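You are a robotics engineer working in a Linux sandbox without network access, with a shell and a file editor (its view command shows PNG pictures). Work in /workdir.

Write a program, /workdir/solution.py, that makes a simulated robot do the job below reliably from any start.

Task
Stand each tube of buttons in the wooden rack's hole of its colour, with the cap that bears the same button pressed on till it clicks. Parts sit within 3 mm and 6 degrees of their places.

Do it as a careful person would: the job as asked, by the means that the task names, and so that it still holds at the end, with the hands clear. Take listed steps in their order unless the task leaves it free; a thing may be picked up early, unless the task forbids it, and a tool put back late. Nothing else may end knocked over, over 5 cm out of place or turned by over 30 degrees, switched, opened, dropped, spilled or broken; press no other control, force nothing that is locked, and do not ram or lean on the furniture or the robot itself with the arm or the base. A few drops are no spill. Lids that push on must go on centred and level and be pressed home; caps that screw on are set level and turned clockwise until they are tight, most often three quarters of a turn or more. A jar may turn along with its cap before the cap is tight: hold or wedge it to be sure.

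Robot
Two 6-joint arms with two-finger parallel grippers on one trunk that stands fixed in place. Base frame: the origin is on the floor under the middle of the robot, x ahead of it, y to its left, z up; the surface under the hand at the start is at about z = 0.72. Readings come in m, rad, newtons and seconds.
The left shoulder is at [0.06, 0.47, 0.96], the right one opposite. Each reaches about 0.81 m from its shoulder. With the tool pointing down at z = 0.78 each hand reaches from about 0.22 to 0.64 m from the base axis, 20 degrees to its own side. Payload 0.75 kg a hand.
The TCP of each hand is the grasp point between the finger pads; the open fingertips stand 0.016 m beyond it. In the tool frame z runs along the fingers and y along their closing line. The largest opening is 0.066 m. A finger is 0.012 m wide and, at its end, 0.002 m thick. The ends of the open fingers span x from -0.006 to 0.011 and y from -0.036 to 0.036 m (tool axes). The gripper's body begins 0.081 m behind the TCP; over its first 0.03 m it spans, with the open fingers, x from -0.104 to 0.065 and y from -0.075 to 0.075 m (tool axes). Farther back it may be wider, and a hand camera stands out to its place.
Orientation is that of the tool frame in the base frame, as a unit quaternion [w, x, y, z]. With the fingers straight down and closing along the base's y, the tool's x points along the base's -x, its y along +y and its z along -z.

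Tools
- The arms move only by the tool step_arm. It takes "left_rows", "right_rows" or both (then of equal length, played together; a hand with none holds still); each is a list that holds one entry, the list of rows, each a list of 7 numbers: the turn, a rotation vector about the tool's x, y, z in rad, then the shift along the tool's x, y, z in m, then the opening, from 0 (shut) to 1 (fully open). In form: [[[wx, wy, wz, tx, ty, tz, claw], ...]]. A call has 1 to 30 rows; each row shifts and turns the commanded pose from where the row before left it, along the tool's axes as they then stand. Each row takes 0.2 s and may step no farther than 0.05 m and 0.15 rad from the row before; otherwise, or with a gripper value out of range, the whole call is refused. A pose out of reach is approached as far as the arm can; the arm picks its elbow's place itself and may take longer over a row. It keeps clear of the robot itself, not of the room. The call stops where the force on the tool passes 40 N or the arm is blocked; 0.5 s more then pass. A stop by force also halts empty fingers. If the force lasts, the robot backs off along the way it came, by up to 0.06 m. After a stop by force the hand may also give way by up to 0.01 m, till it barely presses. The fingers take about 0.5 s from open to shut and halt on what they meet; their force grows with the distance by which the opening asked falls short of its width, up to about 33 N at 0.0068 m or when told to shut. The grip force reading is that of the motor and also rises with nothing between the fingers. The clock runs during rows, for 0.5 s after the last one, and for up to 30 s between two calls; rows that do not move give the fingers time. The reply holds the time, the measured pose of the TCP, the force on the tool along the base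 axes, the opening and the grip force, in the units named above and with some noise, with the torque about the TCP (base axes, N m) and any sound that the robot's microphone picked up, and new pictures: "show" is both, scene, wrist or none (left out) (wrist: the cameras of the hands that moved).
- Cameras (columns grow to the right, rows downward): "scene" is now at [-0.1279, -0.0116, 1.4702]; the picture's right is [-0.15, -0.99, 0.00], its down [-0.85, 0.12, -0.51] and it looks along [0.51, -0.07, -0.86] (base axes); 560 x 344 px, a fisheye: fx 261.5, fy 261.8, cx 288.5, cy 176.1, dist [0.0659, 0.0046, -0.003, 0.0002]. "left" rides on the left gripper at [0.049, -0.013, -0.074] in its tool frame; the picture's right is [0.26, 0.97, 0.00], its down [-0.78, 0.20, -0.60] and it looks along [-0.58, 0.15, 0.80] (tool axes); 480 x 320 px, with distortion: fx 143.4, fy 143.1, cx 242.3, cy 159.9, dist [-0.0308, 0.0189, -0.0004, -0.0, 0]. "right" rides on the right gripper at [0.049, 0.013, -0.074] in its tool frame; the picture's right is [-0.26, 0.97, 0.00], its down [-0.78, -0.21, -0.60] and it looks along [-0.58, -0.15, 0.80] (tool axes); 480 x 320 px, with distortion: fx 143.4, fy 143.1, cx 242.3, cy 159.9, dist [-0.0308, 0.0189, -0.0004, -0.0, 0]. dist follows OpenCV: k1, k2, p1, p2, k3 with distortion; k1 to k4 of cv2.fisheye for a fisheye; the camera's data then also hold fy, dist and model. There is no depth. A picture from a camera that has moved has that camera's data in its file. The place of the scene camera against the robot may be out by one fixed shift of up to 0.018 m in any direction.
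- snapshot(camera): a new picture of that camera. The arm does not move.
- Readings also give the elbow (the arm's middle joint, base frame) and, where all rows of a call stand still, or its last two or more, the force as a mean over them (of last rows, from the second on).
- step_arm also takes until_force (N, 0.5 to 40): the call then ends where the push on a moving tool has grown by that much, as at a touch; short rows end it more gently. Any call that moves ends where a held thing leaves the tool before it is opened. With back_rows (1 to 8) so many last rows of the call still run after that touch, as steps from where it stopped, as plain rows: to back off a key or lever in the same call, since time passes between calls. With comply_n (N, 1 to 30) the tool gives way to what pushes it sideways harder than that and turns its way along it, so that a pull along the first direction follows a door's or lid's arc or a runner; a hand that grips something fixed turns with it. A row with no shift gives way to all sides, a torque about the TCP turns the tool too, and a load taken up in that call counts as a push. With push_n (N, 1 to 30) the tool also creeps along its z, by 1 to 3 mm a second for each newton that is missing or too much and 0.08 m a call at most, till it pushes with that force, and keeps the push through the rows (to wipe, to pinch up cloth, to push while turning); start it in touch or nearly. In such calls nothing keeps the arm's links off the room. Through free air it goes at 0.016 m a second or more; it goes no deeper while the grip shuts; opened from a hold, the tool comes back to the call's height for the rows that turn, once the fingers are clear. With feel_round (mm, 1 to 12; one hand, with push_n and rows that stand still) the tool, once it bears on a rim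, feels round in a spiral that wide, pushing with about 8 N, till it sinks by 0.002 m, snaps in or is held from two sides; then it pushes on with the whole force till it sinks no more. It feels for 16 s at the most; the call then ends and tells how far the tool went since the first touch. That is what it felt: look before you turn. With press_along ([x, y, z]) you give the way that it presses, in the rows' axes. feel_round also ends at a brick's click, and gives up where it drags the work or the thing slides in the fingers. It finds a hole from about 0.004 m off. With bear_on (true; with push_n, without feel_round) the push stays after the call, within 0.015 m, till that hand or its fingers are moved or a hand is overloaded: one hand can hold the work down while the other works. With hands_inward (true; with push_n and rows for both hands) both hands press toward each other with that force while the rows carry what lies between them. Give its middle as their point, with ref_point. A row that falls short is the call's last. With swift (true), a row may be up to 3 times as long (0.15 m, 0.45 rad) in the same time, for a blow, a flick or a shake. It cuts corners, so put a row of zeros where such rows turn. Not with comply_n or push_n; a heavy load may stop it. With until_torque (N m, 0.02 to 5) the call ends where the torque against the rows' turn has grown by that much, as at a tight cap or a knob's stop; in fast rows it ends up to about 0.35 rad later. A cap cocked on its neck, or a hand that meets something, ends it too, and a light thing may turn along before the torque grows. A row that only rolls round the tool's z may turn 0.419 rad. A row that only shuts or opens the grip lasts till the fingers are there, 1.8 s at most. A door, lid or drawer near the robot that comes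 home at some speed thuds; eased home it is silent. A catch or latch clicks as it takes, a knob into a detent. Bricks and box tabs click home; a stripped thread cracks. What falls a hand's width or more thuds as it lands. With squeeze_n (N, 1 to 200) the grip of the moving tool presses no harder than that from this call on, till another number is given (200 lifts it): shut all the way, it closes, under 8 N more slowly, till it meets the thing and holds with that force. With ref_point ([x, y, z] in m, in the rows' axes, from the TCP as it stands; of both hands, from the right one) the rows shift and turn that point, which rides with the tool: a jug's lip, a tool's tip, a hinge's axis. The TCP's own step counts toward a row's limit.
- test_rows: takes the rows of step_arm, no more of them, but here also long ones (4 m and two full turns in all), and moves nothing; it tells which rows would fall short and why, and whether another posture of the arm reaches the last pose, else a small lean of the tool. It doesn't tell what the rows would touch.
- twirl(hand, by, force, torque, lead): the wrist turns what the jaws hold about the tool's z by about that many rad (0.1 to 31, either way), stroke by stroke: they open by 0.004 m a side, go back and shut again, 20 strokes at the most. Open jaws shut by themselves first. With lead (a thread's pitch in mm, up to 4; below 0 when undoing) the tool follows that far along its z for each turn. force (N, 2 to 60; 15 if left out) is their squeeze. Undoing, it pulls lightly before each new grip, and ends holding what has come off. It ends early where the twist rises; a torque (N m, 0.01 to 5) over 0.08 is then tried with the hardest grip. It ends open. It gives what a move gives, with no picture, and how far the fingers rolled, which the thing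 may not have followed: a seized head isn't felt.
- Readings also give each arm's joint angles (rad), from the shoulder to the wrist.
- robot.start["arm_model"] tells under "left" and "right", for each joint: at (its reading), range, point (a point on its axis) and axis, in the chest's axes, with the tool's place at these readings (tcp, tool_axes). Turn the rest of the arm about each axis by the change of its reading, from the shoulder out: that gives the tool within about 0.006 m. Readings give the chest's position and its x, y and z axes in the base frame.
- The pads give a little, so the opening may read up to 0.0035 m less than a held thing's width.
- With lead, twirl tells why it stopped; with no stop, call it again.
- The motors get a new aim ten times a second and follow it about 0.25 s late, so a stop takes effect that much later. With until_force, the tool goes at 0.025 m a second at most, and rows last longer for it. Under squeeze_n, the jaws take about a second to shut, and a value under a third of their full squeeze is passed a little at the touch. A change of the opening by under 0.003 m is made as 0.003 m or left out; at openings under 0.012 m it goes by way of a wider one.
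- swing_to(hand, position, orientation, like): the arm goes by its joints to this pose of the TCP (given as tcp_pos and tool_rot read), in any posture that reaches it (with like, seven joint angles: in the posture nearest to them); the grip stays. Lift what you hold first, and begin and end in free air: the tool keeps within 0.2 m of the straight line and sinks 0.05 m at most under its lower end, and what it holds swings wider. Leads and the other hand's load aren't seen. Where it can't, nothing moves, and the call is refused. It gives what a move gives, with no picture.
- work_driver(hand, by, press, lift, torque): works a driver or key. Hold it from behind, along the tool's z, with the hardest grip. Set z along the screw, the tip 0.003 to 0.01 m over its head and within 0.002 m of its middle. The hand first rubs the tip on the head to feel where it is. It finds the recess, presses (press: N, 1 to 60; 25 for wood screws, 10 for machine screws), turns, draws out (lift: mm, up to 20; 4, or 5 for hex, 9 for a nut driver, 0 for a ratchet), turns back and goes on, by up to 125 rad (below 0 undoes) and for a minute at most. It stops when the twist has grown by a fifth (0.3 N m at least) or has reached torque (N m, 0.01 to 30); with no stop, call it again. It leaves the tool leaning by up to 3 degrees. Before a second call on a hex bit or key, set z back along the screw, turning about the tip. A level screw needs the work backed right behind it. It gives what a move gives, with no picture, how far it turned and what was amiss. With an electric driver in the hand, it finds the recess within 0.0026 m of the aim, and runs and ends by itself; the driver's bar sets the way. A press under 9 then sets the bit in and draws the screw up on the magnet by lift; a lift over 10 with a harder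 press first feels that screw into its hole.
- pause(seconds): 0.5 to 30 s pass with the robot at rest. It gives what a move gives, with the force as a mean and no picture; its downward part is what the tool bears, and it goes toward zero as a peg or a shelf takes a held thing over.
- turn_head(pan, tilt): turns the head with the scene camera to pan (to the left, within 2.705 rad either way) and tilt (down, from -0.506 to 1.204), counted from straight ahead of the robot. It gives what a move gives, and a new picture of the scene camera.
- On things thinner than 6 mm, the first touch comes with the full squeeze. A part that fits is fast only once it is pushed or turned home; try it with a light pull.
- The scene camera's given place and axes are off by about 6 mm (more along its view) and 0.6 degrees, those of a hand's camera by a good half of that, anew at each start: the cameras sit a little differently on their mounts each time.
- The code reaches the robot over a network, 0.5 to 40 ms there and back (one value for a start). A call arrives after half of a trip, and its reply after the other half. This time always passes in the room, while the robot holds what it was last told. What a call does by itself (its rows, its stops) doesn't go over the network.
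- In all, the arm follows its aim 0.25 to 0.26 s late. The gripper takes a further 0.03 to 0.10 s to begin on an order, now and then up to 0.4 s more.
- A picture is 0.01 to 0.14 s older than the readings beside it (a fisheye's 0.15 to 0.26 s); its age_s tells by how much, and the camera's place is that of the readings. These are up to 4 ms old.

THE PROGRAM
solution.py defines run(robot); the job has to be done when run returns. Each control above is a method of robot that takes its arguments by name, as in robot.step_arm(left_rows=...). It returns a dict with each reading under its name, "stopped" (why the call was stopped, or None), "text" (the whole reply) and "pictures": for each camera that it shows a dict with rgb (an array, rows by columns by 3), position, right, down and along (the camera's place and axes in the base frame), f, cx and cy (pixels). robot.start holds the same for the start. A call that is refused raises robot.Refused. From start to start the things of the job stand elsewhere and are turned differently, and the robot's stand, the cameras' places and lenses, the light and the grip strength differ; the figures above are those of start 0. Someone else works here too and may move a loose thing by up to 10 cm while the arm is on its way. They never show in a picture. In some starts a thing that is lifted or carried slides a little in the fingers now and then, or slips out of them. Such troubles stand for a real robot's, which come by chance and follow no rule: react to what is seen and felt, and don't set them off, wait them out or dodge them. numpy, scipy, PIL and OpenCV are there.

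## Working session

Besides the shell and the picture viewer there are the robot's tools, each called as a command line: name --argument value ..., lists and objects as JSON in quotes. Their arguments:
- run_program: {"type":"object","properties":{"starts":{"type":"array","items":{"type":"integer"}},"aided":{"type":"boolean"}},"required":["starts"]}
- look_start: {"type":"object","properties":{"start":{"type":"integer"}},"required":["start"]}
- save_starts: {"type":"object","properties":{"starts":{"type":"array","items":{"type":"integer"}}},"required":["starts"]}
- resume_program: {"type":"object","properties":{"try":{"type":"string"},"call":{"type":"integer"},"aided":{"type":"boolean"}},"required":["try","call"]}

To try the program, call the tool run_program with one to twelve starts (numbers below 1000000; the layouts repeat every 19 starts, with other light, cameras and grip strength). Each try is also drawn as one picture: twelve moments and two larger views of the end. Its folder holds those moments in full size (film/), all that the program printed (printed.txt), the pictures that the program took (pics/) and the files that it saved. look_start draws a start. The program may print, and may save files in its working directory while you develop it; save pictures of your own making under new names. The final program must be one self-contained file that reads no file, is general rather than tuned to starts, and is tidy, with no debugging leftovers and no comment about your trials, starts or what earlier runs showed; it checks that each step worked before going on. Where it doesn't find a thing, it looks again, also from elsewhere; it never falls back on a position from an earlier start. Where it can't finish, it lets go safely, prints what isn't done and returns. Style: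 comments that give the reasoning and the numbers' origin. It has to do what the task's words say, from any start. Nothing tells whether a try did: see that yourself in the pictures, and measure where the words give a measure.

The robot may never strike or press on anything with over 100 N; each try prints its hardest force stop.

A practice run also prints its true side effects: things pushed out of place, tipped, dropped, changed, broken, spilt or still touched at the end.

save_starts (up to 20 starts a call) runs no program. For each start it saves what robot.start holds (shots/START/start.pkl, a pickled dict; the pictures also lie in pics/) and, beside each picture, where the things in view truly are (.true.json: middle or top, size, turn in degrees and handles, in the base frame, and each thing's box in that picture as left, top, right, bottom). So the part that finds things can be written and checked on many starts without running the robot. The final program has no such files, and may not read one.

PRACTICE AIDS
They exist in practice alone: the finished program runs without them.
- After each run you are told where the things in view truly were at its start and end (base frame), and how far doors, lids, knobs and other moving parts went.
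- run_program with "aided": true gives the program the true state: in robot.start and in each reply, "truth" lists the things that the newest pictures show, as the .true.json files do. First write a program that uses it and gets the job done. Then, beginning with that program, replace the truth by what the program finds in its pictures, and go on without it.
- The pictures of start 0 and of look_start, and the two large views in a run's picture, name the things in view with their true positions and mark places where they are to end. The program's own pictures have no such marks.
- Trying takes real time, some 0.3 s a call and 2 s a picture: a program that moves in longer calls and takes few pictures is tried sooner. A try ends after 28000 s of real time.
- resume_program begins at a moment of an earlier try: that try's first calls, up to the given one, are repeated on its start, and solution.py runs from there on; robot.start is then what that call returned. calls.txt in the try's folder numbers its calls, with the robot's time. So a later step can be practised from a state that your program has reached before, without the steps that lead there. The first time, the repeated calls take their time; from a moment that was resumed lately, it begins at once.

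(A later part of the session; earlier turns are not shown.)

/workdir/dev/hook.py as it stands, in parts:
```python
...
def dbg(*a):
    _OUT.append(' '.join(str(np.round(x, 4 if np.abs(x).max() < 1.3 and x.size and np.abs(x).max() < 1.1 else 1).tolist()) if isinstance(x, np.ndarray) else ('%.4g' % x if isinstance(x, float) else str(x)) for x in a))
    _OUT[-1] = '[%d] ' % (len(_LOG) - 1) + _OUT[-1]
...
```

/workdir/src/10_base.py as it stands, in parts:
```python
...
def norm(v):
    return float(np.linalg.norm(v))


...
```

run_program --starts '[1001,1002,1003,1004,1005,1006,1007,1008,1009,1010,1011,1012]' --aided true

```text
start 1001: the program ran to its end; ended at 673 s after 574 calls; force stops 0; side effects: none; picture: runs/018_start1001/film.png
truly, at the start (base frame, m): tube rack middle [0.515, -0.002, 0.742], turned -89.0 degrees; black button tube middle [0.337, 0.104, 0.76], turned 85.0 degrees; blue button tube middle [0.468, 0.314, 0.76], turned -156.0 degrees; green button tube middle [0.407, -0.008, 0.76], turned -146.0 degrees; yellow button tube middle [0.347, -0.035, 0.76], turned -7.0 degrees; orange button tube middle [0.413, 0.159, 0.76], turned 153.0 degrees; red button tube middle [0.384, 0.233, 0.76], turned -39.0 degrees; pink button tube middle [0.4, 0.084, 0.76], turned 18.0 degrees; black button cap middle [0.408, -0.076, 0.728], turned -52.0 degrees; blue button cap middle [0.325, -0.132, 0.728], turned -134.0 degrees; green button cap middle [0.503, -0.26, 0.728], turned 15.0 degrees; yellow button cap middle [0.384, -0.325, 0.728], turned 114.0 degrees; orange button cap middle [0.398, -0.416, 0.728], turned -40.0 degrees; red button cap middle [0.426, -0.205, 0.728], turned 92.0 degrees; pink button cap middle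 [0.407, -0.26, 0.728], turned 4.0 degrees; thread spool middle [0.57, -0.26, 0.741], turned -90.0 degrees
truly, at the end (base frame, m): tube rack middle [0.515, -0.002, 0.742], turned -89.0 degrees; black button tube middle [0.522, 0.154, 0.774], turned 105.0 degrees; blue button tube middle [0.523, 0.102, 0.774], turned -172.0 degrees; green button tube middle [0.524, 0.05, 0.774], turned -99.0 degrees; yellow button tube middle [0.526, -0.001, 0.774], turned 41.0 degrees; orange button tube middle [0.527, -0.054, 0.774], turned 158.0 degrees; red button tube middle [0.528, -0.105, 0.774], turned -22.0 degrees; pink button tube middle [0.528, -0.157, 0.774], turned -37.0 degrees; black button cap middle [0.522, 0.154, 0.812], turned -58.0 degrees; blue button cap middle [0.523, 0.102, 0.812], turned -120.0 degrees; green button cap middle [0.524, 0.05, 0.812], turned -1.0 degrees; yellow button cap middle [0.526, -0.001, 0.812], turned 90.0 degrees; orange button cap middle [0.527, -0.054, 0.812], turned -67.0 degrees; red button cap middle [0.528, -0.105, 0.812], turned -176.0 degrees; pink button cap middle [0.528, -0.157, 0.812], turned -39.0 degrees; thread spool middle [0.585, -0.32, 0.741], turned -90.0 degrees
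truly, parts that move: scale tare button slides from 0 (shut) to 2 (open) mm: -0 at the start, -0 to -0 on the way, -0 at the end
all seven tubes stand capped in their holes

start 1002: the program ran to its end; ended at 824 s after 686 calls; force stops 0; side effects: none; picture: runs/018_start1002/film.png
truly, at the start (base frame, m): tube rack middle [0.558, 0.08, 0.742], turned -88.0 degrees; black button tube middle [0.481, 0.388, 0.76], turned -12.0 degrees; blue button tube middle [0.451, 0.32, 0.76], turned 156.0 degrees; green button tube middle [0.439, -0.115, 0.76], turned -158.0 degrees; yellow button tube middle [0.536, 0.35, 0.76], turned 40.0 degrees; orange button tube middle [0.421, 0.069, 0.76], turned -149.0 degrees; red button tube middle [0.378, 0.125, 0.76], turned -84.0 degrees; pink button tube middle [0.381, 0.283, 0.76], turned 122.0 degrees; black button cap middle [0.376, 0.003, 0.728], turned 179.0 degrees; blue button cap middle [0.446, -0.003, 0.728], turned -91.0 degrees; green button cap middle [0.448, -0.177, 0.728], turned 104.0 degrees; yellow button cap middle [0.447, -0.242, 0.728], turned -157.0 degrees; orange button cap middle [0.606, -0.333, 0.728], turned -35.0 degrees; red button cap middle [0.557, -0.189, 0.728], turned 3.0 degrees; pink button cap middle [0.376, -0.285, 0.728], turned -158.0 degrees; thread spool middle [0.62, -0.16, 0.741], turned -90.0 degrees
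truly, at the end (base frame, m): tube rack middle [0.558, 0.08, 0.742], turned -88.0 degrees; black button tube middle [0.563, 0.236, 0.774], turned 5.0 degrees; blue button tube middle [0.565, 0.184, 0.774], turned 58.0 degrees; green button tube middle [0.566, 0.132, 0.774], turned -170.0 degrees; yellow button tube middle [0.568, 0.081, 0.774], turned 61.0 degrees; orange button tube middle [0.569, 0.028, 0.774], turned -142.0 degrees; red button tube middle [0.572, -0.024, 0.774], turned -90.0 degrees; pink button tube middle [0.573, -0.075, 0.774], turned -8.0 degrees; black button cap middle [0.563, 0.236, 0.812], turned -164.0 degrees; blue button cap middle [0.565, 0.184, 0.812], turned -115.0 degrees; green button cap middle [0.566, 0.132, 0.812], turned 79.0 degrees; yellow button cap middle [0.568, 0.081, 0.812], turned -137.0 degrees; orange button cap middle [0.569, 0.028, 0.812], turned 70.0 degrees; red button cap middle [0.572, -0.024, 0.812], turned -1.0 degrees; pink button cap middle [0.573, -0.075, 0.812], turned 101.0 degrees
truly, parts that move: scale tare button slides from 0 (shut) to 2 (open) mm: -0 at the start, -0 to -0 on the way, -0 at the end
no room for the right hand with the pink cap
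all seven tubes stand capped in their holes

start 1003: the program ran to its end; ended at 719 s after 587 calls; force stops 0; side effects: none; picture: runs/018_start1003/film.png
truly, at the start (base frame, m): tube rack middle [0.503, -0.032, 0.742], turned -86.0 degrees; black button tube middle [0.33, 0.006, 0.76], turned 125.0 degrees; blue button tube middle [0.409, 0.274, 0.76], turned -74.0 degrees; green button tube middle [0.34, 0.354, 0.76], turned 74.0 degrees; yellow button tube middle [0.39, 0.169, 0.76], turned -163.0 degrees; orange button tube middle [0.382, -0.06, 0.76], turned 15.0 degrees; red button tube middle [0.307, 0.276, 0.76], turned -59.0 degrees; pink button tube middle [0.439, 0.21, 0.76], turned 180.0 degrees; black button cap middle [0.356, -0.296, 0.728], turned -71.0 degrees; blue button cap middle [0.398, -0.169, 0.728], turned 87.0 degrees; green button cap middle [0.493, -0.288, 0.728], turned -28.0 degrees; yellow button cap middle [0.401, 0.05, 0.728], turned 67.0 degrees; orange button cap middle [0.365, -0.388, 0.728], turned 150.0 degrees; red button cap middle [0.533, -0.38, 0.728], turned 77.0 degrees; pink button cap middle [0.33, -0.137, 0.728], turned -37.0 degrees; thread spool middle [0.57, -0.26, 0.741], turned -90.0 degrees
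truly, at the end (base frame, m): tube rack middle [0.503, -0.032, 0.742], turned -86.0 degrees; black button tube middle [0.501, 0.125, 0.774], turned 147.0 degrees; blue button tube middle [0.504, 0.072, 0.774], turned -71.0 degrees; green button tube middle [0.509, 0.02, 0.774], turned -38.0 degrees; yellow button tube middle [0.513, -0.031, 0.774], turned 161.0 degrees; orange button tube middle [0.518, -0.083, 0.774], turned -26.0 degrees; red button tube middle [0.521, -0.135, 0.774], turned -29.0 degrees; pink button tube middle [0.525, -0.186, 0.774], turned 126.0 degrees; black button cap middle [0.501, 0.125, 0.812], turned -27.0 degrees; blue button cap middle [0.504, 0.072, 0.812], turned 68.0 degrees; green button cap middle [0.509, 0.02, 0.812], turned -34.0 degrees; yellow button cap middle [0.513, -0.031, 0.812], turned 69.0 degrees; orange button cap middle [0.518, -0.083, 0.812], turned 115.0 degrees; red button cap middle [0.521, -0.135, 0.812], turned 102.0 degrees; pink button cap middle [0.525, -0.186, 0.812], turned -26.0 degrees; thread spool middle [0.585, -0.32, 0.741], turned -90.0 degrees
truly, parts that move: scale tare button slides from 0 (shut) to 2 (open) mm: -0 at the start, -0 to -0 on the way, -0 at the end
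all seven tubes stand capped in their holes

start 1004: the program ran to its end; ended at 594 s after 513 calls; force stops 0; side effects: none; picture: runs/018_start1004/film.png
truly, at the start (base frame, m): tube rack middle [0.429, 0.044, 0.742], turned -88.0 degrees; black button tube middle [0.275, 0.062, 0.76], turned 97.0 degrees; blue button tube middle [0.297, 0.124, 0.76], turned 58.0 degrees; green button tube middle [0.348, -0.056, 0.76], turned 13.0 degrees; yellow button tube middle [0.284, 0.224, 0.76], turned -129.0 degrees; orange button tube middle [0.497, 0.302, 0.76], turned 86.0 degrees; red button tube middle [0.399, 0.41, 0.76], turned 124.0 degrees; pink button tube middle [0.414, 0.298, 0.76], turned -166.0 degrees; black button cap middle [0.288, -0.131, 0.728], turned -30.0 degrees; blue button cap middle [0.288, -0.015, 0.728], turned -165.0 degrees; green button cap middle [0.433, -0.27, 0.728], turned -67.0 degrees; yellow button cap middle [0.325, -0.265, 0.728], turned -161.0 degrees; orange button cap middle [0.45, -0.2, 0.728], turned 82.0 degrees; red button cap middle [0.407, -0.344, 0.728], turned -108.0 degrees; pink button cap middle [0.262, -0.215, 0.728], turned -86.0 degrees; thread spool middle [0.52, -0.21, 0.741], turned -90.0 degrees
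truly, at the end (base frame, m): tube rack middle [0.429, 0.044, 0.742], turned -88.0 degrees; black button tube middle [0.435, 0.2, 0.774], turned 124.0 degrees; blue button tube middle [0.436, 0.148, 0.774], turned 44.0 degrees; green button tube middle [0.438, 0.095, 0.774], turned 1.0 degrees; yellow button tube middle [0.439, 0.044, 0.774], turned -99.0 degrees; orange button tube middle [0.441, -0.007, 0.774], turned 100.0 degrees; red button tube middle [0.441, -0.06, 0.774], turned 109.0 degrees; pink button tube middle [0.443, -0.111, 0.774], turned 133.0 degrees; black button cap middle [0.435, 0.2, 0.812], turned -27.0 degrees; blue button cap middle [0.436, 0.148, 0.812], turned -140.0 degrees; green button cap middle [0.438, 0.095, 0.812], turned 36.0 degrees; yellow button cap middle [0.439, 0.044, 0.812], turned 153.0 degrees; orange button cap middle [0.441, -0.007, 0.812], turned 98.0 degrees; red button cap middle [0.441, -0.06, 0.812], turned -139.0 degrees; pink button cap middle [0.443, -0.111, 0.812], turned -40.0 degrees; thread spool middle [0.535, -0.27, 0.741], turned -90.0 degrees
truly, parts that move: scale tare button slides from 0 (shut) to 2 (open) mm: -0 at the start, -0 to -0 on the way, -0 at the end
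all seven tubes stand capped in their holes

start 1005: the program ran to its end; ended at 750 s after 616 calls; force stops 0; side effects: none; picture: runs/018_start1005/film.png
truly, at the start (base frame, m): tube rack middle [0.534, 0.036, 0.742], turned -91.0 degrees; black button tube middle [0.451, 0.203, 0.76], turned 169.0 degrees; blue button tube middle [0.507, 0.438, 0.76], turned -10.0 degrees; green button tube middle [0.632, 0.1, 0.76], turned 168.0 degrees; yellow button tube middle [0.504, 0.361, 0.76], turned -90.0 degrees; orange button tube middle [0.423, 0.291, 0.76], turned -121.0 degrees; red button tube middle [0.412, 0.081, 0.76], turned 35.0 degrees; pink button tube middle [0.598, 0.363, 0.76], turned 92.0 degrees; black button cap middle [0.384, -0.159, 0.728], turned -90.0 degrees; blue button cap middle [0.424, -0.3, 0.728], turned -172.0 degrees; green button cap middle [0.447, -0.151, 0.728], turned 147.0 degrees; yellow button cap middle [0.378, 0.005, 0.728], turned 147.0 degrees; orange button cap middle [0.563, -0.256, 0.728], turned 111.0 degrees; red button cap middle [0.494, -0.345, 0.728], turned 126.0 degrees; pink button cap middle [0.442, -0.01, 0.728], turned -167.0 degrees
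truly, at the end (base frame, m): tube rack middle [0.534, 0.036, 0.742], turned -91.0 degrees; black button tube middle [0.547, 0.191, 0.774], turned 174.0 degrees; blue button tube middle [0.546, 0.139, 0.774], turned -130.0 degrees; green button tube middle [0.545, 0.087, 0.774], turned -166.0 degrees; yellow button tube middle [0.544, 0.035, 0.774], turned -13.0 degrees; orange button tube middle [0.543, -0.017, 0.774], turned -80.0 degrees; red button tube middle [0.542, -0.068, 0.774], turned -14.0 degrees; pink button tube middle [0.54, -0.12, 0.774], turned 62.0 degrees; black button cap middle [0.547, 0.191, 0.812], turned -69.0 degrees; blue button cap middle [0.546, 0.139, 0.812], turned -167.0 degrees; green button cap middle [0.545, 0.087, 0.812], turned 162.0 degrees; yellow button cap middle [0.544, 0.035, 0.812], turned -169.0 degrees; orange button cap middle [0.543, -0.017, 0.812], turned 116.0 degrees; red button cap middle [0.542, -0.068, 0.812], turned -121.0 degrees; pink button cap middle [0.54, -0.12, 0.812], turned 178.0 degrees; thread spool middle [0.635, -0.27, 0.741], turned -90.0 degrees
truly, parts that move: scale tare button slides from 0 (shut) to 2 (open) mm: -0 at the start, -0 to -0 on the way, -0 at the end
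all seven tubes stand capped in their holes

start 1006: the program ran to its end; ended at 698 s after 584 calls; force stops 0; side effects: none; picture: runs/018_start1006/film.png
truly, at the start (base frame, m): tube rack middle [0.452, 0.044, 0.742], turned -91.0 degrees; black button tube middle [0.288, 0.232, 0.76], turned 121.0 degrees; blue button tube middle [0.394, 0.355, 0.76], turned -82.0 degrees; green button tube middle [0.447, 0.347, 0.76], turned -63.0 degrees; yellow button tube middle [0.375, 0.451, 0.76], turned 111.0 degrees; orange button tube middle [0.37, 0.287, 0.76], turned 169.0 degrees; red button tube middle [0.361, 0.008, 0.76], turned 77.0 degrees; pink button tube middle [0.437, 0.277, 0.76], turned -58.0 degrees; black button cap middle [0.515, -0.373, 0.728], turned 30.0 degrees; blue button cap middle [0.357, 0.082, 0.728], turned 65.0 degrees; green button cap middle [0.336, -0.283, 0.728], turned -14.0 degrees; yellow button cap middle [0.296, 0.148, 0.728], turned 18.0 degrees; orange button cap middle [0.448, -0.205, 0.728], turned 31.0 degrees; red button cap middle [0.41, -0.277, 0.728], turned -146.0 degrees; pink button cap middle [0.363, -0.209, 0.728], turned 50.0 degrees; sorting tub lid middle [0.585, 0.225, 0.723], turned -6.0 degrees
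truly, at the end (base frame, m): tube rack middle [0.452, 0.044, 0.742], turned -91.0 degrees; black button tube middle [0.465, 0.2, 0.774], turned 104.0 degrees; blue button tube middle [0.465, 0.148, 0.774], turned -116.0 degrees; green button tube middle [0.463, 0.096, 0.774], turned -118.0 degrees; yellow button tube middle [0.463, 0.044, 0.774], turned 113.0 degrees; orange button tube middle [0.461, -0.007, 0.774], turned -150.0 degrees; red button tube middle [0.46, -0.059, 0.774], turned 65.0 degrees; pink button tube middle [0.458, -0.111, 0.774], turned -69.0 degrees; black button cap middle [0.465, 0.2, 0.812], turned 81.0 degrees; blue button cap middle [0.465, 0.148, 0.812], turned 64.0 degrees; green button cap middle [0.463, 0.096, 0.812], turned 4.0 degrees; yellow button cap middle [0.463, 0.044, 0.812], turned 85.0 degrees; orange button cap middle [0.461, -0.007, 0.812], turned 46.0 degrees; red button cap middle [0.46, -0.059, 0.812], turned -174.0 degrees; pink button cap middle [0.458, -0.111, 0.812], turned 66.0 degrees; thread spool middle [0.535, -0.27, 0.741], turned -90.0 degrees
truly, parts that move: scale tare button slides from 0 (shut) to 2 (open) mm: -0 at the start, -0 to -0 on the way, -0 at the end
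all seven tubes stand capped in their holes

start 1007: the program ran to its end; ended at 673 s after 536 calls; force stops 0; side effects: none; picture: runs/018_start1007/film.png
truly, at the start (base frame, m): tube rack middle [0.555, 0.03, 0.742], turned -92.0 degrees; black button tube middle [0.357, -0.077, 0.76], turned -72.0 degrees; blue button tube middle [0.5, 0.263, 0.76], turned -12.0 degrees; green button tube middle [0.392, 0.215, 0.76], turned 117.0 degrees; yellow button tube middle [0.502, 0.369, 0.76], turned 13.0 degrees; orange button tube middle [0.404, 0.347, 0.76], turned 119.0 degrees; red button tube middle [0.384, 0.145, 0.76], turned -68.0 degrees; pink button tube middle [0.462, 0.066, 0.76], turned -122.0 degrees; black button cap middle [0.483, -0.294, 0.728], turned -72.0 degrees; blue button cap middle [0.414, -0.304, 0.728], turned 63.0 degrees; green button cap middle [0.395, 0.065, 0.728], turned -45.0 degrees; yellow button cap middle [0.433, -0.017, 0.728], turned 105.0 degrees; orange button cap middle [0.472, -0.23, 0.728], turned -162.0 degrees; red button cap middle [0.562, -0.236, 0.728], turned 6.0 degrees; pink button cap middle [0.43, -0.152, 0.728], turned 45.0 degrees; thread spool middle [0.635, -0.27, 0.741], turned -90.0 degrees
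truly, at the end (base frame, m): tube rack middle [0.555, 0.03, 0.742], turned -92.0 degrees; black button tube middle [0.57, 0.185, 0.774], turned -39.0 degrees; blue button tube middle [0.568, 0.133, 0.774], turned -126.0 degrees; green button tube middle [0.566, 0.081, 0.774], turned 177.0 degrees; yellow button tube middle [0.565, 0.029, 0.774], turned -44.0 degrees; orange button tube middle [0.562, -0.023, 0.774], turned 34.0 degrees; red button tube middle [0.561, -0.074, 0.774], turned -47.0 degrees; pink button tube middle [0.559, -0.127, 0.774], turned -170.0 degrees; black button cap middle [0.57, 0.185, 0.812], turned -32.0 degrees; blue button cap middle [0.568, 0.133, 0.812], turned 67.0 degrees; green button cap middle [0.566, 0.081, 0.812], turned -15.0 degrees; yellow button cap middle [0.565, 0.029, 0.812], turned 55.0 degrees; orange button cap middle [0.562, -0.023, 0.812], turned -61.0 degrees; red button cap middle [0.561, -0.074, 0.812], turned 80.0 degrees; pink button cap middle [0.559, -0.127, 0.812], turned 83.0 degrees; thread spool middle [0.635, -0.27, 0.741], turned -90.0 degrees
truly, parts that move: scale tare button slides from 0 (shut) to 2 (open) mm: -0 at the start, -0 to -0 on the way, -0 at the end
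all seven tubes stand capped in their holes

start 1008: the program ran to its end; ended at 744 s after 610 calls; force stops 0; side effects: none; picture: runs/018_start1008/film.png
truly, at the start (base frame, m): tube rack middle [0.511, -0.019, 0.742], turned -88.0 degrees; black button tube middle [0.345, 0.034, 0.76], turned 9.0 degrees; blue button tube middle [0.477, 0.234, 0.76], turned 106.0 degrees; green button tube middle [0.417, 0.15, 0.76], turned -16.0 degrees; yellow button tube middle [0.523, 0.374, 0.76], turned -15.0 degrees; orange button tube middle [0.398, 0.216, 0.76], turned -44.0 degrees; red button tube middle [0.399, 0.038, 0.76], turned 38.0 degrees; pink button tube middle [0.413, 0.322, 0.76], turned 46.0 degrees; black button cap middle [0.403, -0.375, 0.728], turned 97.0 degrees; blue button cap middle [0.482, -0.414, 0.728], turned -3.0 degrees; green button cap middle [0.493, -0.285, 0.728], turned -2.0 degrees; yellow button cap middle [0.376, -0.08, 0.728], turned 115.0 degrees; orange button cap middle [0.339, -0.287, 0.728], turned -114.0 degrees; red button cap middle [0.541, -0.407, 0.728], turned 100.0 degrees; pink button cap middle [0.375, -0.175, 0.728], turned -46.0 degrees; thread spool middle [0.585, -0.32, 0.741], turned -90.0 degrees
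truly, at the end (base frame, m): tube rack middle [0.511, -0.019, 0.742], turned -88.0 degrees; black button tube middle [0.516, 0.137, 0.774], turned 15.0 degrees; blue button tube middle [0.517, 0.085, 0.774], turned 80.0 degrees; green button tube middle [0.52, 0.032, 0.774], turned 25.0 degrees; yellow button tube middle [0.521, -0.019, 0.774], turned -15.0 degrees; orange button tube middle [0.523, -0.071, 0.774], turned -103.0 degrees; red button tube middle [0.525, -0.123, 0.774], turned 18.0 degrees; pink button tube middle [0.526, -0.175, 0.774], turned 29.0 degrees; black button cap middle [0.516, 0.137, 0.812], turned 150.0 degrees; blue button cap middle [0.517, 0.085, 0.812], turned 54.0 degrees; green button cap middle [0.52, 0.032, 0.812], turned -8.0 degrees; yellow button cap middle [0.521, -0.019, 0.812], turned 169.0 degrees; orange button cap middle [0.523, -0.071, 0.812], turned -2.0 degrees; red button cap middle [0.525, -0.123, 0.812], turned 144.0 degrees; pink button cap middle [0.526, -0.175, 0.812], turned -42.0 degrees; thread spool middle [0.585, -0.32, 0.741], turned -90.0 degrees
truly, parts that move: scale tare button slides from 0 (shut) to 2 (open) mm: -0 at the start, -0 to -0 on the way, -0 at the end
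all seven tubes stand capped in their holes

start 1009: the program ran to its end; ended at 627 s after 544 calls; force stops 0; side effects: none; picture: runs/018_start1009/film.png
truly, at the start (base frame, m): tube rack middle [0.445, 0.02, 0.742], turned -90.0 degrees; black button tube middle [0.267, 0.17, 0.76], turned 67.0 degrees; blue button tube middle [0.342, -0.046, 0.76], turned -112.0 degrees; green button tube middle [0.466, 0.446, 0.76], turned 42.0 degrees; yellow button tube middle [0.527, 0.118, 0.76], turned -109.0 degrees; orange button tube middle [0.412, 0.263, 0.76], turned 66.0 degrees; red button tube middle [0.347, 0.297, 0.76], turned 38.0 degrees; pink button tube middle [0.346, 0.229, 0.76], turned 89.0 degrees; black button cap middle [0.347, 0.026, 0.728], turned -30.0 degrees; blue button cap middle [0.243, -0.061, 0.728], turned 61.0 degrees; green button cap middle [0.431, -0.231, 0.728], turned 89.0 degrees; yellow button cap middle [0.368, -0.241, 0.728], turned 136.0 degrees; orange button cap middle [0.525, -0.332, 0.728], turned -39.0 degrees; red button cap middle [0.358, -0.325, 0.728], turned 146.0 degrees; pink button cap middle [0.311, -0.16, 0.728], turned -37.0 degrees; sorting tub lid middle [0.585, 0.225, 0.723], turned -6.0 degrees
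truly, at the end (base frame, m): tube rack middle [0.445, 0.02, 0.742], turned -90.0 degrees; black button tube middle [0.455, 0.176, 0.774], turned 57.0 degrees; blue button tube middle [0.454, 0.124, 0.774], turned -92.0 degrees; green button tube middle [0.455, 0.073, 0.774], turned -75.0 degrees; yellow button tube middle [0.454, 0.019, 0.774], turned -121.0 degrees; orange button tube middle [0.455, -0.032, 0.774], turned 74.0 degrees; red button tube middle [0.455, -0.084, 0.774], turned 89.0 degrees; pink button tube middle [0.454, -0.136, 0.774], turned 35.0 degrees; black button cap middle [0.455, 0.176, 0.812], turned -24.0 degrees; blue button cap middle [0.454, 0.124, 0.812], turned 121.0 degrees; green button cap middle [0.455, 0.073, 0.812], turned 96.0 degrees; yellow button cap middle [0.454, 0.019, 0.812], turned -119.0 degrees; orange button cap middle [0.455, -0.032, 0.812], turned -23.0 degrees; red button cap middle [0.455, -0.084, 0.812], turned 105.0 degrees; pink button cap middle [0.454, -0.136, 0.812], turned -33.0 degrees; thread spool middle [0.535, -0.27, 0.741], turned -90.0 degrees
truly, parts that move: scale tare button slides from 0 (shut) to 2 (open) mm: -0 at the start, -0 to -0 on the way, -0 at the end
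all seven tubes stand capped in their holes

start 1010: the program ran to its end; ended at 774 s after 616 calls; force stops 0; side effects: none; picture: runs/018_start1010/film.png
truly, at the start (base frame, m): tube rack middle [0.56, -0.078, 0.742], turned -94.0 degrees; black button tube middle [0.463, 0.099, 0.76], turned -22.0 degrees; blue button tube middle [0.41, 0.064, 0.76], turned -99.0 degrees; green button tube middle [0.445, 0.006, 0.76], turned 167.0 degrees; yellow button tube middle [0.471, 0.308, 0.76], turned 16.0 degrees; orange button tube middle [0.588, 0.161, 0.76], turned -64.0 degrees; red button tube middle [0.407, 0.167, 0.76], turned -32.0 degrees; pink button tube middle [0.464, 0.227, 0.76], turned -116.0 degrees; black button cap middle [0.43, -0.397, 0.728], turned 9.0 degrees; blue button cap middle [0.378, -0.039, 0.728], turned -147.0 degrees; green button cap middle [0.539, -0.391, 0.728], turned -140.0 degrees; yellow button cap middle [0.401, -0.192, 0.728], turned 2.0 degrees; orange button cap middle [0.462, -0.329, 0.728], turned -179.0 degrees; red button cap middle [0.493, -0.467, 0.728], turned 124.0 degrees; pink button cap middle [0.431, -0.253, 0.728], turned -170.0 degrees; thread spool middle [0.62, -0.31, 0.741], turned -90.0 degrees
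truly, at the end (base frame, m): tube rack middle [0.559, -0.078, 0.742], turned -94.0 degrees; black button tube middle [0.581, 0.077, 0.774], turned 44.0 degrees; blue button tube middle [0.577, 0.025, 0.774], turned -18.0 degrees; green button tube middle [0.574, -0.026, 0.774], turned 126.0 degrees; yellow button tube middle [0.569, -0.078, 0.774], turned -57.0 degrees; orange button tube middle [0.565, -0.13, 0.774], turned -113.0 degrees; red button tube middle [0.561, -0.182, 0.774], turned -46.0 degrees; pink button tube middle [0.558, -0.233, 0.774], turned -174.0 degrees; black button cap middle [0.581, 0.077, 0.812], turned -28.0 degrees; blue button cap middle [0.577, 0.025, 0.812], turned -99.0 degrees; green button cap middle [0.574, -0.026, 0.812], turned -123.0 degrees; yellow button cap middle [0.569, -0.078, 0.812], turned -30.0 degrees; orange button cap middle [0.565, -0.13, 0.812], turned 165.0 degrees; red button cap middle [0.561, -0.182, 0.812], turned 153.0 degrees; pink button cap middle [0.558, -0.233, 0.812], turned -131.0 degrees; thread spool middle [0.635, -0.37, 0.741], turned -90.0 degrees
truly, parts that move: scale tare button slides from 0 (shut) to 2 (open) mm: -0 at the start, -0 to -0 on the way, -0 at the end
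the pink cap is not where it was
all seven tubes stand capped in their holes

start 1011: the program ran to its end; ended at 744 s after 600 calls; force stops 0; side effects: none; picture: runs/018_start1011/film.png
truly, at the start (base frame, m): tube rack middle [0.506, -0.015, 0.742], turned -93.0 degrees; black button tube middle [0.55, 0.279, 0.76], turned 31.0 degrees; blue button tube middle [0.48, 0.327, 0.76], turned 173.0 degrees; green button tube middle [0.32, 0.013, 0.76], turned 63.0 degrees; yellow button tube middle [0.334, 0.295, 0.76], turned 10.0 degrees; orange button tube middle [0.394, -0.084, 0.76], turned -139.0 degrees; red button tube middle [0.482, 0.264, 0.76], turned 136.0 degrees; pink button tube middle [0.466, 0.397, 0.76], turned -171.0 degrees; black button cap middle [0.427, -0.347, 0.728], turned -36.0 degrees; blue button cap middle [0.466, -0.416, 0.728], turned -50.0 degrees; green button cap middle [0.345, -0.404, 0.728], turned -51.0 degrees; yellow button cap middle [0.352, 0.116, 0.728], turned -52.0 degrees; orange button cap middle [0.432, -0.265, 0.728], turned 50.0 degrees; red button cap middle [0.37, -0.179, 0.728], turned -38.0 degrees; pink button cap middle [0.329, -0.258, 0.728], turned -137.0 degrees; thread spool middle [0.57, -0.26, 0.741], turned -90.0 degrees
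truly, at the end (base frame, m): tube rack middle [0.506, -0.015, 0.742], turned -93.0 degrees; black button tube middle [0.524, 0.14, 0.774], turned 17.0 degrees; blue button tube middle [0.522, 0.088, 0.774], turned 152.0 degrees; green button tube middle [0.519, 0.037, 0.774], turned 125.0 degrees; yellow button tube middle [0.515, -0.015, 0.774], turned -24.0 degrees; orange button tube middle [0.513, -0.068, 0.774], turned -116.0 degrees; red button tube middle [0.51, -0.119, 0.774], turned 103.0 degrees; pink button tube middle [0.507, -0.171, 0.774], turned 118.0 degrees; black button cap middle [0.524, 0.14, 0.812], turned 10.0 degrees; blue button cap middle [0.522, 0.088, 0.812], turned -12.0 degrees; green button cap middle [0.519, 0.037, 0.812], turned -60.0 degrees; yellow button cap middle [0.515, -0.015, 0.812], turned -41.0 degrees; orange button cap middle [0.513, -0.068, 0.812], turned 32.0 degrees; red button cap middle [0.51, -0.119, 0.812], turned -73.0 degrees; pink button cap middle [0.507, -0.171, 0.812], turned -111.0 degrees; thread spool middle [0.585, -0.32, 0.741], turned -90.0 degrees
truly, parts that move: scale tare button slides from 0 (shut) to 2 (open) mm: -0 at the start, -0 to -0 on the way, -0 at the end
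all seven tubes stand capped in their holes

start 1012: the program ran to its end; ended at 791 s after 653 calls; force stops 0; side effects: none; picture: runs/018_start1012/film.png
truly, at the start (base frame, m): tube rack middle [0.538, 0.017, 0.742], turned -89.0 degrees; black button tube middle [0.449, 0.294, 0.76], turned 61.0 degrees; blue button tube middle [0.38, 0.387, 0.76], turned -13.0 degrees; green button tube middle [0.363, -0.13, 0.76], turned 11.0 degrees; yellow button tube middle [0.428, 0.152, 0.76], turned 109.0 degrees; orange button tube middle [0.466, 0.351, 0.76], turned 176.0 degrees; red button tube middle [0.364, -0.075, 0.76], turned 85.0 degrees; pink button tube middle [0.557, 0.387, 0.76], turned -162.0 degrees; black button cap middle [0.381, -0.294, 0.728], turned 23.0 degrees; blue button cap middle [0.419, 0.008, 0.728], turned -159.0 degrees; green button cap middle [0.606, -0.336, 0.728], turned 178.0 degrees; yellow button cap middle [0.429, -0.069, 0.728], turned -96.0 degrees; orange button cap middle [0.469, -0.342, 0.728], turned 101.0 degrees; red button cap middle [0.531, -0.222, 0.728], turned -150.0 degrees; pink button cap middle [0.467, -0.25, 0.728], turned 101.0 degrees; thread spool middle [0.635, -0.27, 0.741], turned -90.0 degrees
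truly, at the end (base frame, m): tube rack middle [0.538, 0.017, 0.742], turned -89.0 degrees; black button tube middle [0.544, 0.173, 0.774], turned 8.0 degrees; blue button tube middle [0.546, 0.122, 0.774], turned -138.0 degrees; green button tube middle [0.547, 0.069, 0.774], turned 49.0 degrees; yellow button tube middle [0.547, 0.018, 0.774], turned 63.0 degrees; orange button tube middle [0.549, -0.035, 0.774], turned 37.0 degrees; red button tube middle [0.551, -0.086, 0.774], turned 25.0 degrees; pink button tube middle [0.552, -0.139, 0.774], turned 111.0 degrees; black button cap middle [0.544, 0.173, 0.812], turned -17.0 degrees; blue button cap middle [0.546, 0.122, 0.812], turned -156.0 degrees; green button cap middle [0.547, 0.069, 0.812], turned -145.0 degrees; yellow button cap middle [0.547, 0.018, 0.812], turned -143.0 degrees; orange button cap middle [0.549, -0.035, 0.812], turned -145.0 degrees; red button cap middle [0.551, -0.086, 0.812], turned -140.0 degrees; pink button cap middle [0.552, -0.139, 0.812], turned 167.0 degrees; thread spool middle [0.635, -0.27, 0.741], turned -90.0 degrees
truly, parts that move: scale tare button slides from 0 (shut) to 2 (open) mm: -0 at the start, -0 to -0 on the way, -0 at the end
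all seven tubes stand capped in their holes
```

```bash
cd /workdir && python3 dev/s1.py 018 | cut -c1-1500
```

```text
runs/018_start1001/dbg.txt rrrrllll | [62]greT l0.5: H[76]([2,0,3] 0.00 4.6/4.7 [-1,2,0]/1) h... | 
runs/018_start1002/dbg.txt rrrrllll | [238]pinT r0.6: a(0.56 0.37 e3.2) h... | [270]oraT l0.8: a(0.42 0.72 e0.9) h.... | [303]blaC l0.2: h......ppppppp TOPl0.3ppppppS29 | [394]pinC r0.6: h........ H[422]([-2,0,-2] -0.33 3.9/3.6 [-1,0,0]/23) [422] NOTE turned !!no room for the right hand with the pink cap [424] recover 0.0358 T[-0.4,-0.3,0.8]/25 | [434]pinC r0.6: h........ H[463]([0,0,-1] -0.14 3.1/3.1 [-1,0,1]/7) h....pppS14 | [605]oraC r0.8: H[620]([0,0,1] 0.00 3.1/3.2 norack [-3,0,2]/0) H[622]([0,0,0] 0.00 3.5/3.7 norack [-3,1,2]/1) h..pppS18 | 
runs/018_start1003/dbg.txt rrrrllll loc:yelT 0.75F 4 | [154]greT l0.5: a(0.76 0.95 e3.2) h... | [234]redT l0.1>: a(0.80 0.95 e3.2) H[248]([-1,0,0] 0.00 5.2/5.3 norack [-3,-2,-1]/0) H[250]([0,0,0] 0.00 3.7/3.7 [-4,-1,0]/0) | [523]blaC l0.3: h.....ppppppp TOPl0.3ppppppS29
runs/018_start1004/dbg.txt rrrrllll loc:redT 0.75F 7 | [60]greT l0.4: H[70]([-2,0,-2] 0.00 5.4/5.2 [0,1,0]/0) h.... | [118]oraT l0.4: a(0.62 0.96 e3.9) a(0.76 0.98 e3.3) a(0.66 0.99 e3.0) h.... | [175]pinT l0.7: a(0.57 0.78 e3.0) H[188]([0,0,0] 0.00 3.4/3.8 norack [4,0,-1]/0) h... | [205]redT l0.5: a(0.70 0.95 e4.7) a(0.77 0.94 e3.8) a(0.73 0.93 e3.9) h... | [279]blaC l0.5: h.......... h.......ppppppS22 | [331]redC r0.2: a(0.85 0.97 e4.1) a(0.82 0.93 e4.5) a(0.79 0.94 e4.7) H[348]([0,0,0] 0.00 3.7/3.8 [-4,1,1]/0) H[350]([1,0,-1] 0.00 2.3/2.7 [-3,2,0]/0) h......ppppppp | [406]yelC r0.5: a(0.79 0.97 e3.1) a(0.59 0.65 e3.5) H[418]([0,0,0] 0.00 2.8/2.9 norack [-3,-2,2]/0) h...pppS17 | [469]greC r0.7: a(0.76 0.98 e3.5) h..pppppS24
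runs/018_start1005/dbg.txt rrrrllll loc:pinT 0.68F 1 | [34]greT l0.6: h..... HOME([5,-2,-2] [0.9,0.6,0.5,0.6,0.0,0.5] T[0,0,0]/0) | [250]yelT l0.8: a(0.43 0.57 e0.2) h.. HOME([-2,-1,0] [0.3,0.6,0.0,0.6,0.0,0.6] T[0,-1,0]/0) | [438]blaC l0.4: h....ppppppp TOPl0.3pppppS24 | 
runs/018_start1006/dbg.txt rrrrllll | [116]blaT l0: h.... HOME([1,0,1] [1.0,0.7,0.1,0.8,0.2,1.0] T[2,0,0]/0) | [175]yelT l0.3: a(0.84 0.99 e3.0) h... | [519]greC l0.3: h.....ppppppp TOPl0.3pppppS32
runs/018_start1007/dbg.txt rrrrllll loc:greT 0.64F 2 | [156]oraT l0.7: h..... H[185]([-6,0,10] -0.12 2.7/3.0 [-4,4,1]/0) | [190]yelT l0.8: a(0.26 0.96 e2.3) h.... | [223]redT r0.7: H[237]([2,0,-1] 0.00 4.9/5.0 norack [0,1,-1]/0) h.... | 
runs/018_start1008/dbg.txt rrrrllll | [159]oraT l0.8: a(0.54 0.94 e3.1) h...... H[189]([-16,0,18] -0.20 2.6/2.8 [-13,9,0]/1) | [255]yelT l0.2>: a(1 0.99 e3.0) | [351]redC r0.2: a(0.89 0.98 e3.1) h...pppppS22 | 
runs/018_start1009/dbg.txt rrrrllll | [325]redC r0.2: h....pppppp TOPr0.2pppppS25 | [380]blaC l0.2: h......ppppppp TOPl0.3pppppS28 | 
runs/018_start1010/dbg.txt rrrrllll | [150]pinT l0.5>: a(0.85 0.94 e3.0) a(0.74 0.89 e3.1) | [312]yelT r0.8: a(0.36 0.94 e1.1) h.... | [341]pinC r0.1: a(0.09 0 e72.1) !!the pink cap is not where it was | [379]redC r0.3: a(0.89 0.90 e3.2) a(0.87 0.84 e3.3) a(0.76 0.95 e3.5) H[395]([0,0,0] 0.00 2.5/2.6 norack [-3,1,1]/1) h...pppS20 | [444]yelC r0.5: a(0.39 0.63 e1.7) h..pppppS25 | [476]bluC l0.7: H[488]([0,0,0] 0.00 2.5/2.9 [1,4,0]/0) h...pppS18 | [571]greC r0.6: a(0.47 0.98 e4.1) h...pppppS25
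runs/018_start1011/dbg.txt rrrrllll | [553]greC r0.7: a(0.78 0.91 e3.0) a(0.61 0.74 e3.0) a(0.41 0.76 e4.3) H[572]([1,0,0] 0.00 2.7/2.8 norack [-2,3,1]/0) h...pppppS25
runs/018_start1012/dbg.txt rrrrllll | [122]redT r0.5: a(0.48 0.36 e0.9) h... | [185]pinT l0.3>: H[202]([-1,0,0] 0.00 5.5/4.8 norack [-4,0,0]/0) | [264]oraT r0.8: a(0.42 0.97 e1.1) h... | [297]pinC r0.3: h..... H[320]([1,0,-1] 0.12 3.1/3.0 [1,1,1]/7)pppppppS26 | [333]bluC l0.3: h....pppppppp TOPl0.3ppppppS32 | [512]blaC l0.3: h....... h....... h....... h.....pppppS23 | 
```

```bash
cd /workdir && awk -F'[][]' '$2>=394 && $2<=480' runs/018_start1002/dbg.txt | cut -c1-170; awk -F'[][]' '$2>=512 && $2<=590' runs/018_start1012/dbg.txt | cut -c1-170
```

```text
[394] PLAN pink cap right 0.652 0.6 None [0.3818, -0.2832]
[397] again pink cap [0.4518, 0.0269, -0.5598] 0.8234 0.9085 T[-1.9,2.0,0.6]/0
[401] again pink cap [-0.1, 0.8, -1.1] 0.6903 0.7447 T[-1.8,1.2,1.1]/0
[405] again pink cap [0.3, 1.9, -1.6] 0.6777 0.7243 T[-2.2,-0.7,1.6]/0
[407] held pink cap [-0.1988, -0.6168, 0.2072] 0 sup 3.282 3.211 False T[-2.8,-1.1,1.7]/0
[409] held pink cap [-0.245, -0.0609, 0.3523] 0 sup 3.497 3.316 False T[-2.3,-1.5,1.8]/1
[412] held pink cap [0.8234, 0.5217, -0.8186] 0 sup 2.819 2.944 True T[-2.1,-1.7,1.2]/0
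[413] hover [-0.5022, 0.7724, 0.6352]
[414] feel [-1.0, 0.6, -1.6] [3.9, 2.5, 4.4]
[415] feel [-1.2, 0.7, -5.3] [1.8, 0.6, 3.9]
[416] feel [-0.1, 1.3, -6.0] [-8.0, -6.9, 6.9]
[417] feel [0.2, 0.7, -6.0] [-13.5, -10.2, 6.0]
[418] feel [0.1, 1.0, -6.1] [-4.5, -2.7, 8.0]
[419] feel [0.5, 0.5, -6.8] [-6.6, -4.4, 10.5]
[420] feel [-0.8, -0.2, -9.5] [-1.6, -2.1, 12.1]
[421] feel [-0.5, -0.4, -11.3] [-3.6, -2.9, 12.6]
[422] held pink cap [-1.8, 0.1, -1.5] -0.3288 sup 3.991 3.615 True T[-1.2,-0.1,-0.4]/23
[422] NOTE turned
[424] held pink cap [-0.0853, 0.0143, -0.2583] 0 sup 3.203 3.754 True T[-0.4,-0.3,0.8]/25
[424] TROUBLE . . no room for the right hand with the pink cap
[424] recover 0.0358 T[-0.4,-0.3,0.8]/25
[428] held pink cap [-0.0494, 0.1379, -0.1462] 0 sup 2.665 3.347 False T[-0.7,0.4,-0.0]/7
[433] again pink cap [-1.6, 1.4, -0.3] 0.7949 0.8918 T[-0.4,0.2,0.3]/0
[434] PLAN pink cap right 0.8968 0.6 None [0.445, -0.0368]
[436] again pink cap [0.9365, 0.0601, -0.5071] 0.7666 0.9796 T[-1.3,0.1,0.5]/0
[439] again pink cap [-0.5, 1.1, -1.0] 0.6495 0.7977 T[-0.8,-1.0,1.0]/0
[443] again pink cap [0.3, 1.4, -1.2] 0.5474 0.8338 T[-1.1,-2.4,1.2]/0
[445] held pink cap [-0.5215, -0.276, 0.0962] 0 sup 2.708 2.753 False T[-0.5,-1.7,0.7]/0
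[447] held pink cap [-0.4292, -0.1448, 0.5724] 0 sup 3.068 3.062 True T[-0.8,-1.1,1.5]/0
[450] held pink cap [0.5658, 0.3566, -0.5858] 0 sup 3.19 3.298 True T[-1.6,-1.2,1.0]/0
[453] hover [1.0116, -0.0661, 0.5029]
[454] feel [0.5, -1.1, -2.8] [-1.5, -2.0, 3.9]
[455] feel [0.4, -0.2, -5.9] [-5.7, -3.3, 4.5]
[456] feel [1.1, 1.0, -5.8] [-0.1, 0.2, 6.1]
[457] feel [1.3, 1.1, -5.9] [10.0, 5.5, 7.4]
[458] feel [0.9, 1.3, -6.0] [8.1, 5.2, 7.4]
[459] feel [0.4, 0.5, -6.8] [4.7, 2.8, 9.0]
[460] feel [-0.8, -0.8, -8.4] [-9.5, -7.4, 11.4]
[461] feel [-0.7, -0.9, -8.4] [-6.7, -6.8, 11.8]
[463] held pink cap [-0.3276, 0.1571, -0.909] -0.1388 sup 3.126 3.126 True T[-0.6,-0.3,0.6]/7
[467] held pink cap [0.1358, -0.0225, 0.0379] 0 sup 2.569 2.569 True T[-1.3,-0.5,0.5]/0
[470] hover [0.0461, 0.2065, -0.0044]
[471] feel [-0.2, 2.2, -4.2] [-2.9, -2.5, 2.7]
[472] feel [-0.2, 2.6, -5.0] [2.6, 1.9, 6.8]
[473] feel [-0.4, 0.7, -7.9] [-5.6, -3.9, 2.6]
[474] feel [-1.6, -0.6, -13.1] [-8.9, -6.9, 4.9]
[475] held pink cap [0.0329, 0.008, -0.0188] 0 sup 3.084 3.084 True T[-0.6,-0.9,0.1]/1
[476] press 0 [-0.229, 0.5438, 0.9719] [-1.1, -1.5, 9.0] 
[477] press 0 [-0.1141, 0.6496, 0.9858] [-1.4, -1.8, 8.8] 
[478] press 0 [1.4, 1.5, 0.8] [9.5, 6.5, 14.4] 
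[479] press 0 [0.4128, 0.6417, 0.0465] [-7.3, -6.5, 14.4] snap
[512] PLAN black cap left 0.02645 0.3 None [0.3892, -0.0019]
[515] again black cap [0.7509, -0.347, -0.1786] 0.8903 0.9847 T[0.3,-0.2,0.2]/0
[518] again black cap [-0.1518, 0.5467, 0.0513] 0.898 1 T[0.5,-0.7,-0.1]/0
[521] again black cap [-0.1243, -0.148, 0.1388] 0.7908 1 T[0.7,-0.5,-0.1]/0
[523] held black cap [0.1652, 0.4026, -0.0536] 0 sup 3.721 3.692 False T[-0.2,-0.3,-0.2]/0
[525] held black cap [0.0686, -0.0094, -0.0327] 0 sup 3.096 3.288 True T[0.1,-0.0,-0.4]/0
[528] held black cap [0.032, -0.0677, -0.0722] 0 sup 3.394 3.971 True T[-1.0,0.8,0.2]/1
[532] hover [-0.6858, 0.6919, -0.9807]
[533] feel [1.0, -2.2, -1.3] [4.1, -1.4, 5.1]
[534] feel [-0.2, -2.4, -3.6] [2.4, -1.4, 4.5]
[535] feel [-1.0, -1.8, -5.1] [-3.3, 0.9, 5.4]
[536] feel [-0.8, -1.4, -5.2] [-1.0, -0.5, 7.0]
[537] feel [-0.1, -0.7, -5.1] [-6.2, 3.6, 8.2]
[538] feel [-0.0, -0.5, -5.2] [7.2, -4.6, 10.9]
[539] feel [-0.0, -0.3, -5.3] [-1.0, 0.0, 11.9]
[541] held black cap [0.0067, -0.0221, -0.0567] 0 sup 3.394 3.817 True T[-1.1,0.7,0.1]/1
[545] hover [1.1, -0.1, 1.9]
[546] feel [1.2, -2.8, 1.6] [3.9, -1.1, 5.4]
[547] feel [-1.7, -1.9, -1.3] [-1.6, 0.4, 3.3]
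[548] feel [-2.8, -1.0, -4.9] [-9.5, 3.8, 2.5]
[549] feel [-0.2, -1.6, -4.8] [4.6, -2.8, 6.6]
[550] feel [0.6, -0.8, -5.0] [6.5, -4.3, 9.5]
[551] feel [0.1, -0.3, -5.3] [-10.7, 7.1, 10.2]
[552] feel [0.1, -0.2, -5.3] [-8.9, 5.3, 11.4]
[554] held black cap [0.0303, -0.0131, -0.0694] 0 sup 3.269 3.721 True T[-0.5,0.3,0.5]/0
[557] hover [0.1644, -0.5689, -0.3752]
[558] feel [0.6, -2.4, -1.2] [3.1, -2.9, 4.7]
[559] feel [-1.2, -1.1, -5.0] [-10.8, 6.3, 2.3]
[560] feel [0.6, -2.1, -4.9] [7.2, -4.2, 7.9]
[561] feel [0.8, -2.2, -5.0] [9.6, -4.8, 8.1]
[562] feel [0.5, -1.8, -5.3] [11.8, -6.6, 9.8]
[563] feel [-0.0, -0.6, -5.4] [9.4, -5.9, 11.1]
[564] feel [-0.2, 1.3, -5.7] [-1.8, 0.6, 12.2]
[566] held black cap [-0.0277, 0.0435, -0.1178] 0 sup 3.751 3.751 True T[-0.2,0.6,-0.2]/2
[570] hover [-0.7961, -0.7836, -0.5342]
[571] feel [1.1, -2.2, -2.3] [5.2, -2.9, 6.2]
[572] feel [0.4, -1.6, -4.3] [4.0, -1.1, 3.9]
[573] feel [0.2, -1.3, -5.5] [5.5, -2.4, 6.1]
[574] feel [-1.5, -0.5, -8.5] [-6.1, 3.7, 2.7]
[575] feel [-2.3, -0.3, -11.5] [-2.3, 1.9, 3.8]
[576] held black cap [0.0396, -0.0176, -0.1313] 0 sup 3.692 3.567 True T[-0.5,0.6,-0.6]/2
[577] press 0 [-1.8, 0.3, 1.8] [-10.2, 7.5, 7.5] 
[578] press 0 [-1.2, 0.0, 1.6] [-12.5, 8.6, 6.7] 
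[579] press 0 [-0.291, -0.6691, 1.0684] [-13.9, 8.1, 10.2] 
[580] press 0 [-0.3093, -0.7727, 0.8691] [-2.6, 2.5, 16.9] 
[581] press 0 [-0.3527, -0.3736, 0.5748] [-13.7, 8.5, 18.6] 
[582] press 0 [-0.3544, -0.4713, -0.3255] [-6.5, 5.2, 23.0] snap
[586] HOME black cap [-0.5126, -0.5606, -0.0142] [1.0, 0.8571, 0.4286, 1.0, 0.875] 0.9697 T[-1.1,-0.2,0.0]/0
[587] PLAN green cap right 2.052 0.3 [0.4177, -0.0001, 0.72] [0.6073, -0.3307]
[590] again green cap [-0.2641, 0.6337, -0.1517] 0.8878 0.9741 T[1.8,1.1,0.2]/0
```

```bash
cd /workdir && cat > /tmp/sl.py <<'E'
import glob,re,json,numpy as np
n=0
for f in sorted(glob.glob('runs/*/dbg.txt')):
    k=0;out=[];entered=False
    for l in open(f):
        w=l.split()
        if len(w)<2: continue
        if w[1]=='PLAN': k+=1;entered=False;j=0
        if w[1]=='hover': entered=True
        if w[1]=='held' and not entered:
            try: v=np.array(json.loads(re.findall(r'(\[[-\d][^\]\[]*,[^\]\[]*\])',l)[0]))
            except Exception: continue
            j+=1
            if np.linalg.norm(v)>2.3: out.append('#%d.%d %s %s'%(k,j,w[3],np.round(v).astype(int).tolist()))
    n+=1
    if out: print(f[5:-8],out)
print(n)
E
python3 /tmp/sl.py
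```

```text
011_start10 ['#8.2 0.2, [-2, 0, -11]', '#8.3 0.8, [-1, 1, -11]']
012_start1 ['#13.3 2.0, [1, 2, -1]', '#15.2 0.5, [0, 0, -3]', '#15.3 -0.1, [0, 0, -4]']
012_start17 ['#15.2 1.1, [2, 1, 1]']
012_start3 ['#10.3 2.8, [-1, 3, -1]', '#12.1 1.7, [-2, 2, 0]', '#15.2 1.6, [-2, 2, 1]', '#17.1 2.0, [-1, 2, 0]', '#17.3 1.1, [3, 1, 0]', '#19.1 0.3, [-3, 0, 0]', '#19.3 1.2, [2, 1, -1]']
012_start4 ['#7.3 2.3, [0, 2, -1]', '#15.3 2.3, [1, 2, 0]', '#17.3 2.1, [2, 2, -1]']
012_start5 ['#4.3 2.0, [0, 2, -1]']
012_start7 ['#8.1 1.2, [1, 1, 2]', '#10.1 -1.9, [-1, -2, -2]']
013_start0 ['#8.1 tube [-1, 1, -2]']
014_start12 ['#8.1 tube [-5, 1, -2]']
014_start33 ['#11.3 cap [0, 0, 3]', '#18.3 cap [0, 0, 5]']
014_start35 ['#7.2 tube [-2, 0, 4]', '#7.3 tube [2, 0, -1]']
016_start13 ['#6.3 tube [0, 0, 3]']
016_start41 ['#2.1 tube [2, 0, -1]', '#9.3 tube [0, -1, -7]', '#11.1 tube [-3, 1, -4]', '#13.3 cap [2, 0, 2]']
016_start49 ['#8.2 tube [2, 0, 10]']
017_start205 ['#5.3 tube [-1, 0, 6]']
017_start811 ['#14.3 cap [2, 0, 2]']
018_start1001 ['#2.3 tube [2, 0, 3]']
018_start1004 ['#2.1 tube [-2, 0, -2]']
018_start1007 ['#7.1 tube [2, 0, -1]']
53
```

```bash
cd /workdir && grep -n "PLAN\|held" runs/018_start1001/dbg.txt | head -5 | cut -c1-150; grep -n "PLAN\|held" runs/018_start1001/dbg.txt | grep cap | head -5| cut -c1-150; sed -n 44,52p runs/018_start1001/calls.txt | cut -c1-150
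cat > solution.py <<'E'
import numpy as np
def brief(r):
    print(r.get('stopped'), [l for l in r['text'].splitlines() if 'heard' in l or 'stop' in l or 'tcp' in l or 'gap' in l])
def run(robot):
    s = robot.start
    side = min(('left', 'right'), key=lambda k: s[k + '_finger_gap'])
    key = side + '_rows'
    brief(robot.step_arm(**{key: [[[0, 0, 0, 0, 0, 0, 0]] * 3]}, squeeze_n=1))
    for k in range(6):
        r = robot.step_arm(**{key: [[[0, 0, 0, 0, 0, -0.1, 0], [0] * 7, [0, 0, 0, 0, 0, 0.1, 0], [0] * 7] * 3]}, swift=True)
        brief(r)
        if r['stopped'] or r[side + '_finger_gap'] < 0.01:
            break
    for k in range(2):
        brief(robot.step_arm(**{key: [[[0, 0, 0, 0, 0, 0, 0]] * 5]}))
E
```

```text
24:[32] PLAN black tube left 0.02213 0.2 None [0.3338, 0.0979]
28:[43] held black tube [-0.0959, -0.2033, -0.0443] 0 sup 5.393 5.584 False T[0.7,1.1,-0.7]/0
29:[45] held black tube [-0.4057, 0.7424, -0.2454] 0 sup 4.295 3.79 True T[-1.4,-0.2,-0.6]/0
30:[48] held black tube [0.5276, -0.5744, 0.3385] 0 sup 5.211 5.276 True T[-0.5,0.6,0.4]/1
35:[55] held black tube [0.2013, -0.2115, -0.1841] 0 sup 3.556 3.403 True T[0.7,0.3,-0.2]/0
149:[295] PLAN pink cap right 0.3639 0.1 None [0.4006, -0.2669]
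153:[307] held pink cap [0.1647, 0.1432, -0.4316] 0 sup 3.438 3.236 False T[0.6,1.2,0.4]/0
154:[309] held pink cap [0.3614, 0.1385, -0.4018] 0 sup 1.765 1.824 True T[0.7,1.7,-0.2]/1
155:[312] held pink cap [-0.0384, -0.0394, -0.2202] 0 sup 2.788 2.841 True T[1.1,1.2,-0.2]/1
163:[321] held pink cap [-0.161, 0.039, -0.0219] 0 sup 2.841 2.847 True T[1.1,0.4,-0.1]/0
44 84.7 s step_arm
45 84.7 s snapshot
46 87.2 s step_arm
47 88.7 s step_arm
48 88.7 s snapshot
49 90.1 s step_arm
50 90.8 s step_arm
51 91.5 s step_arm
52 92.2 s step_arm
```

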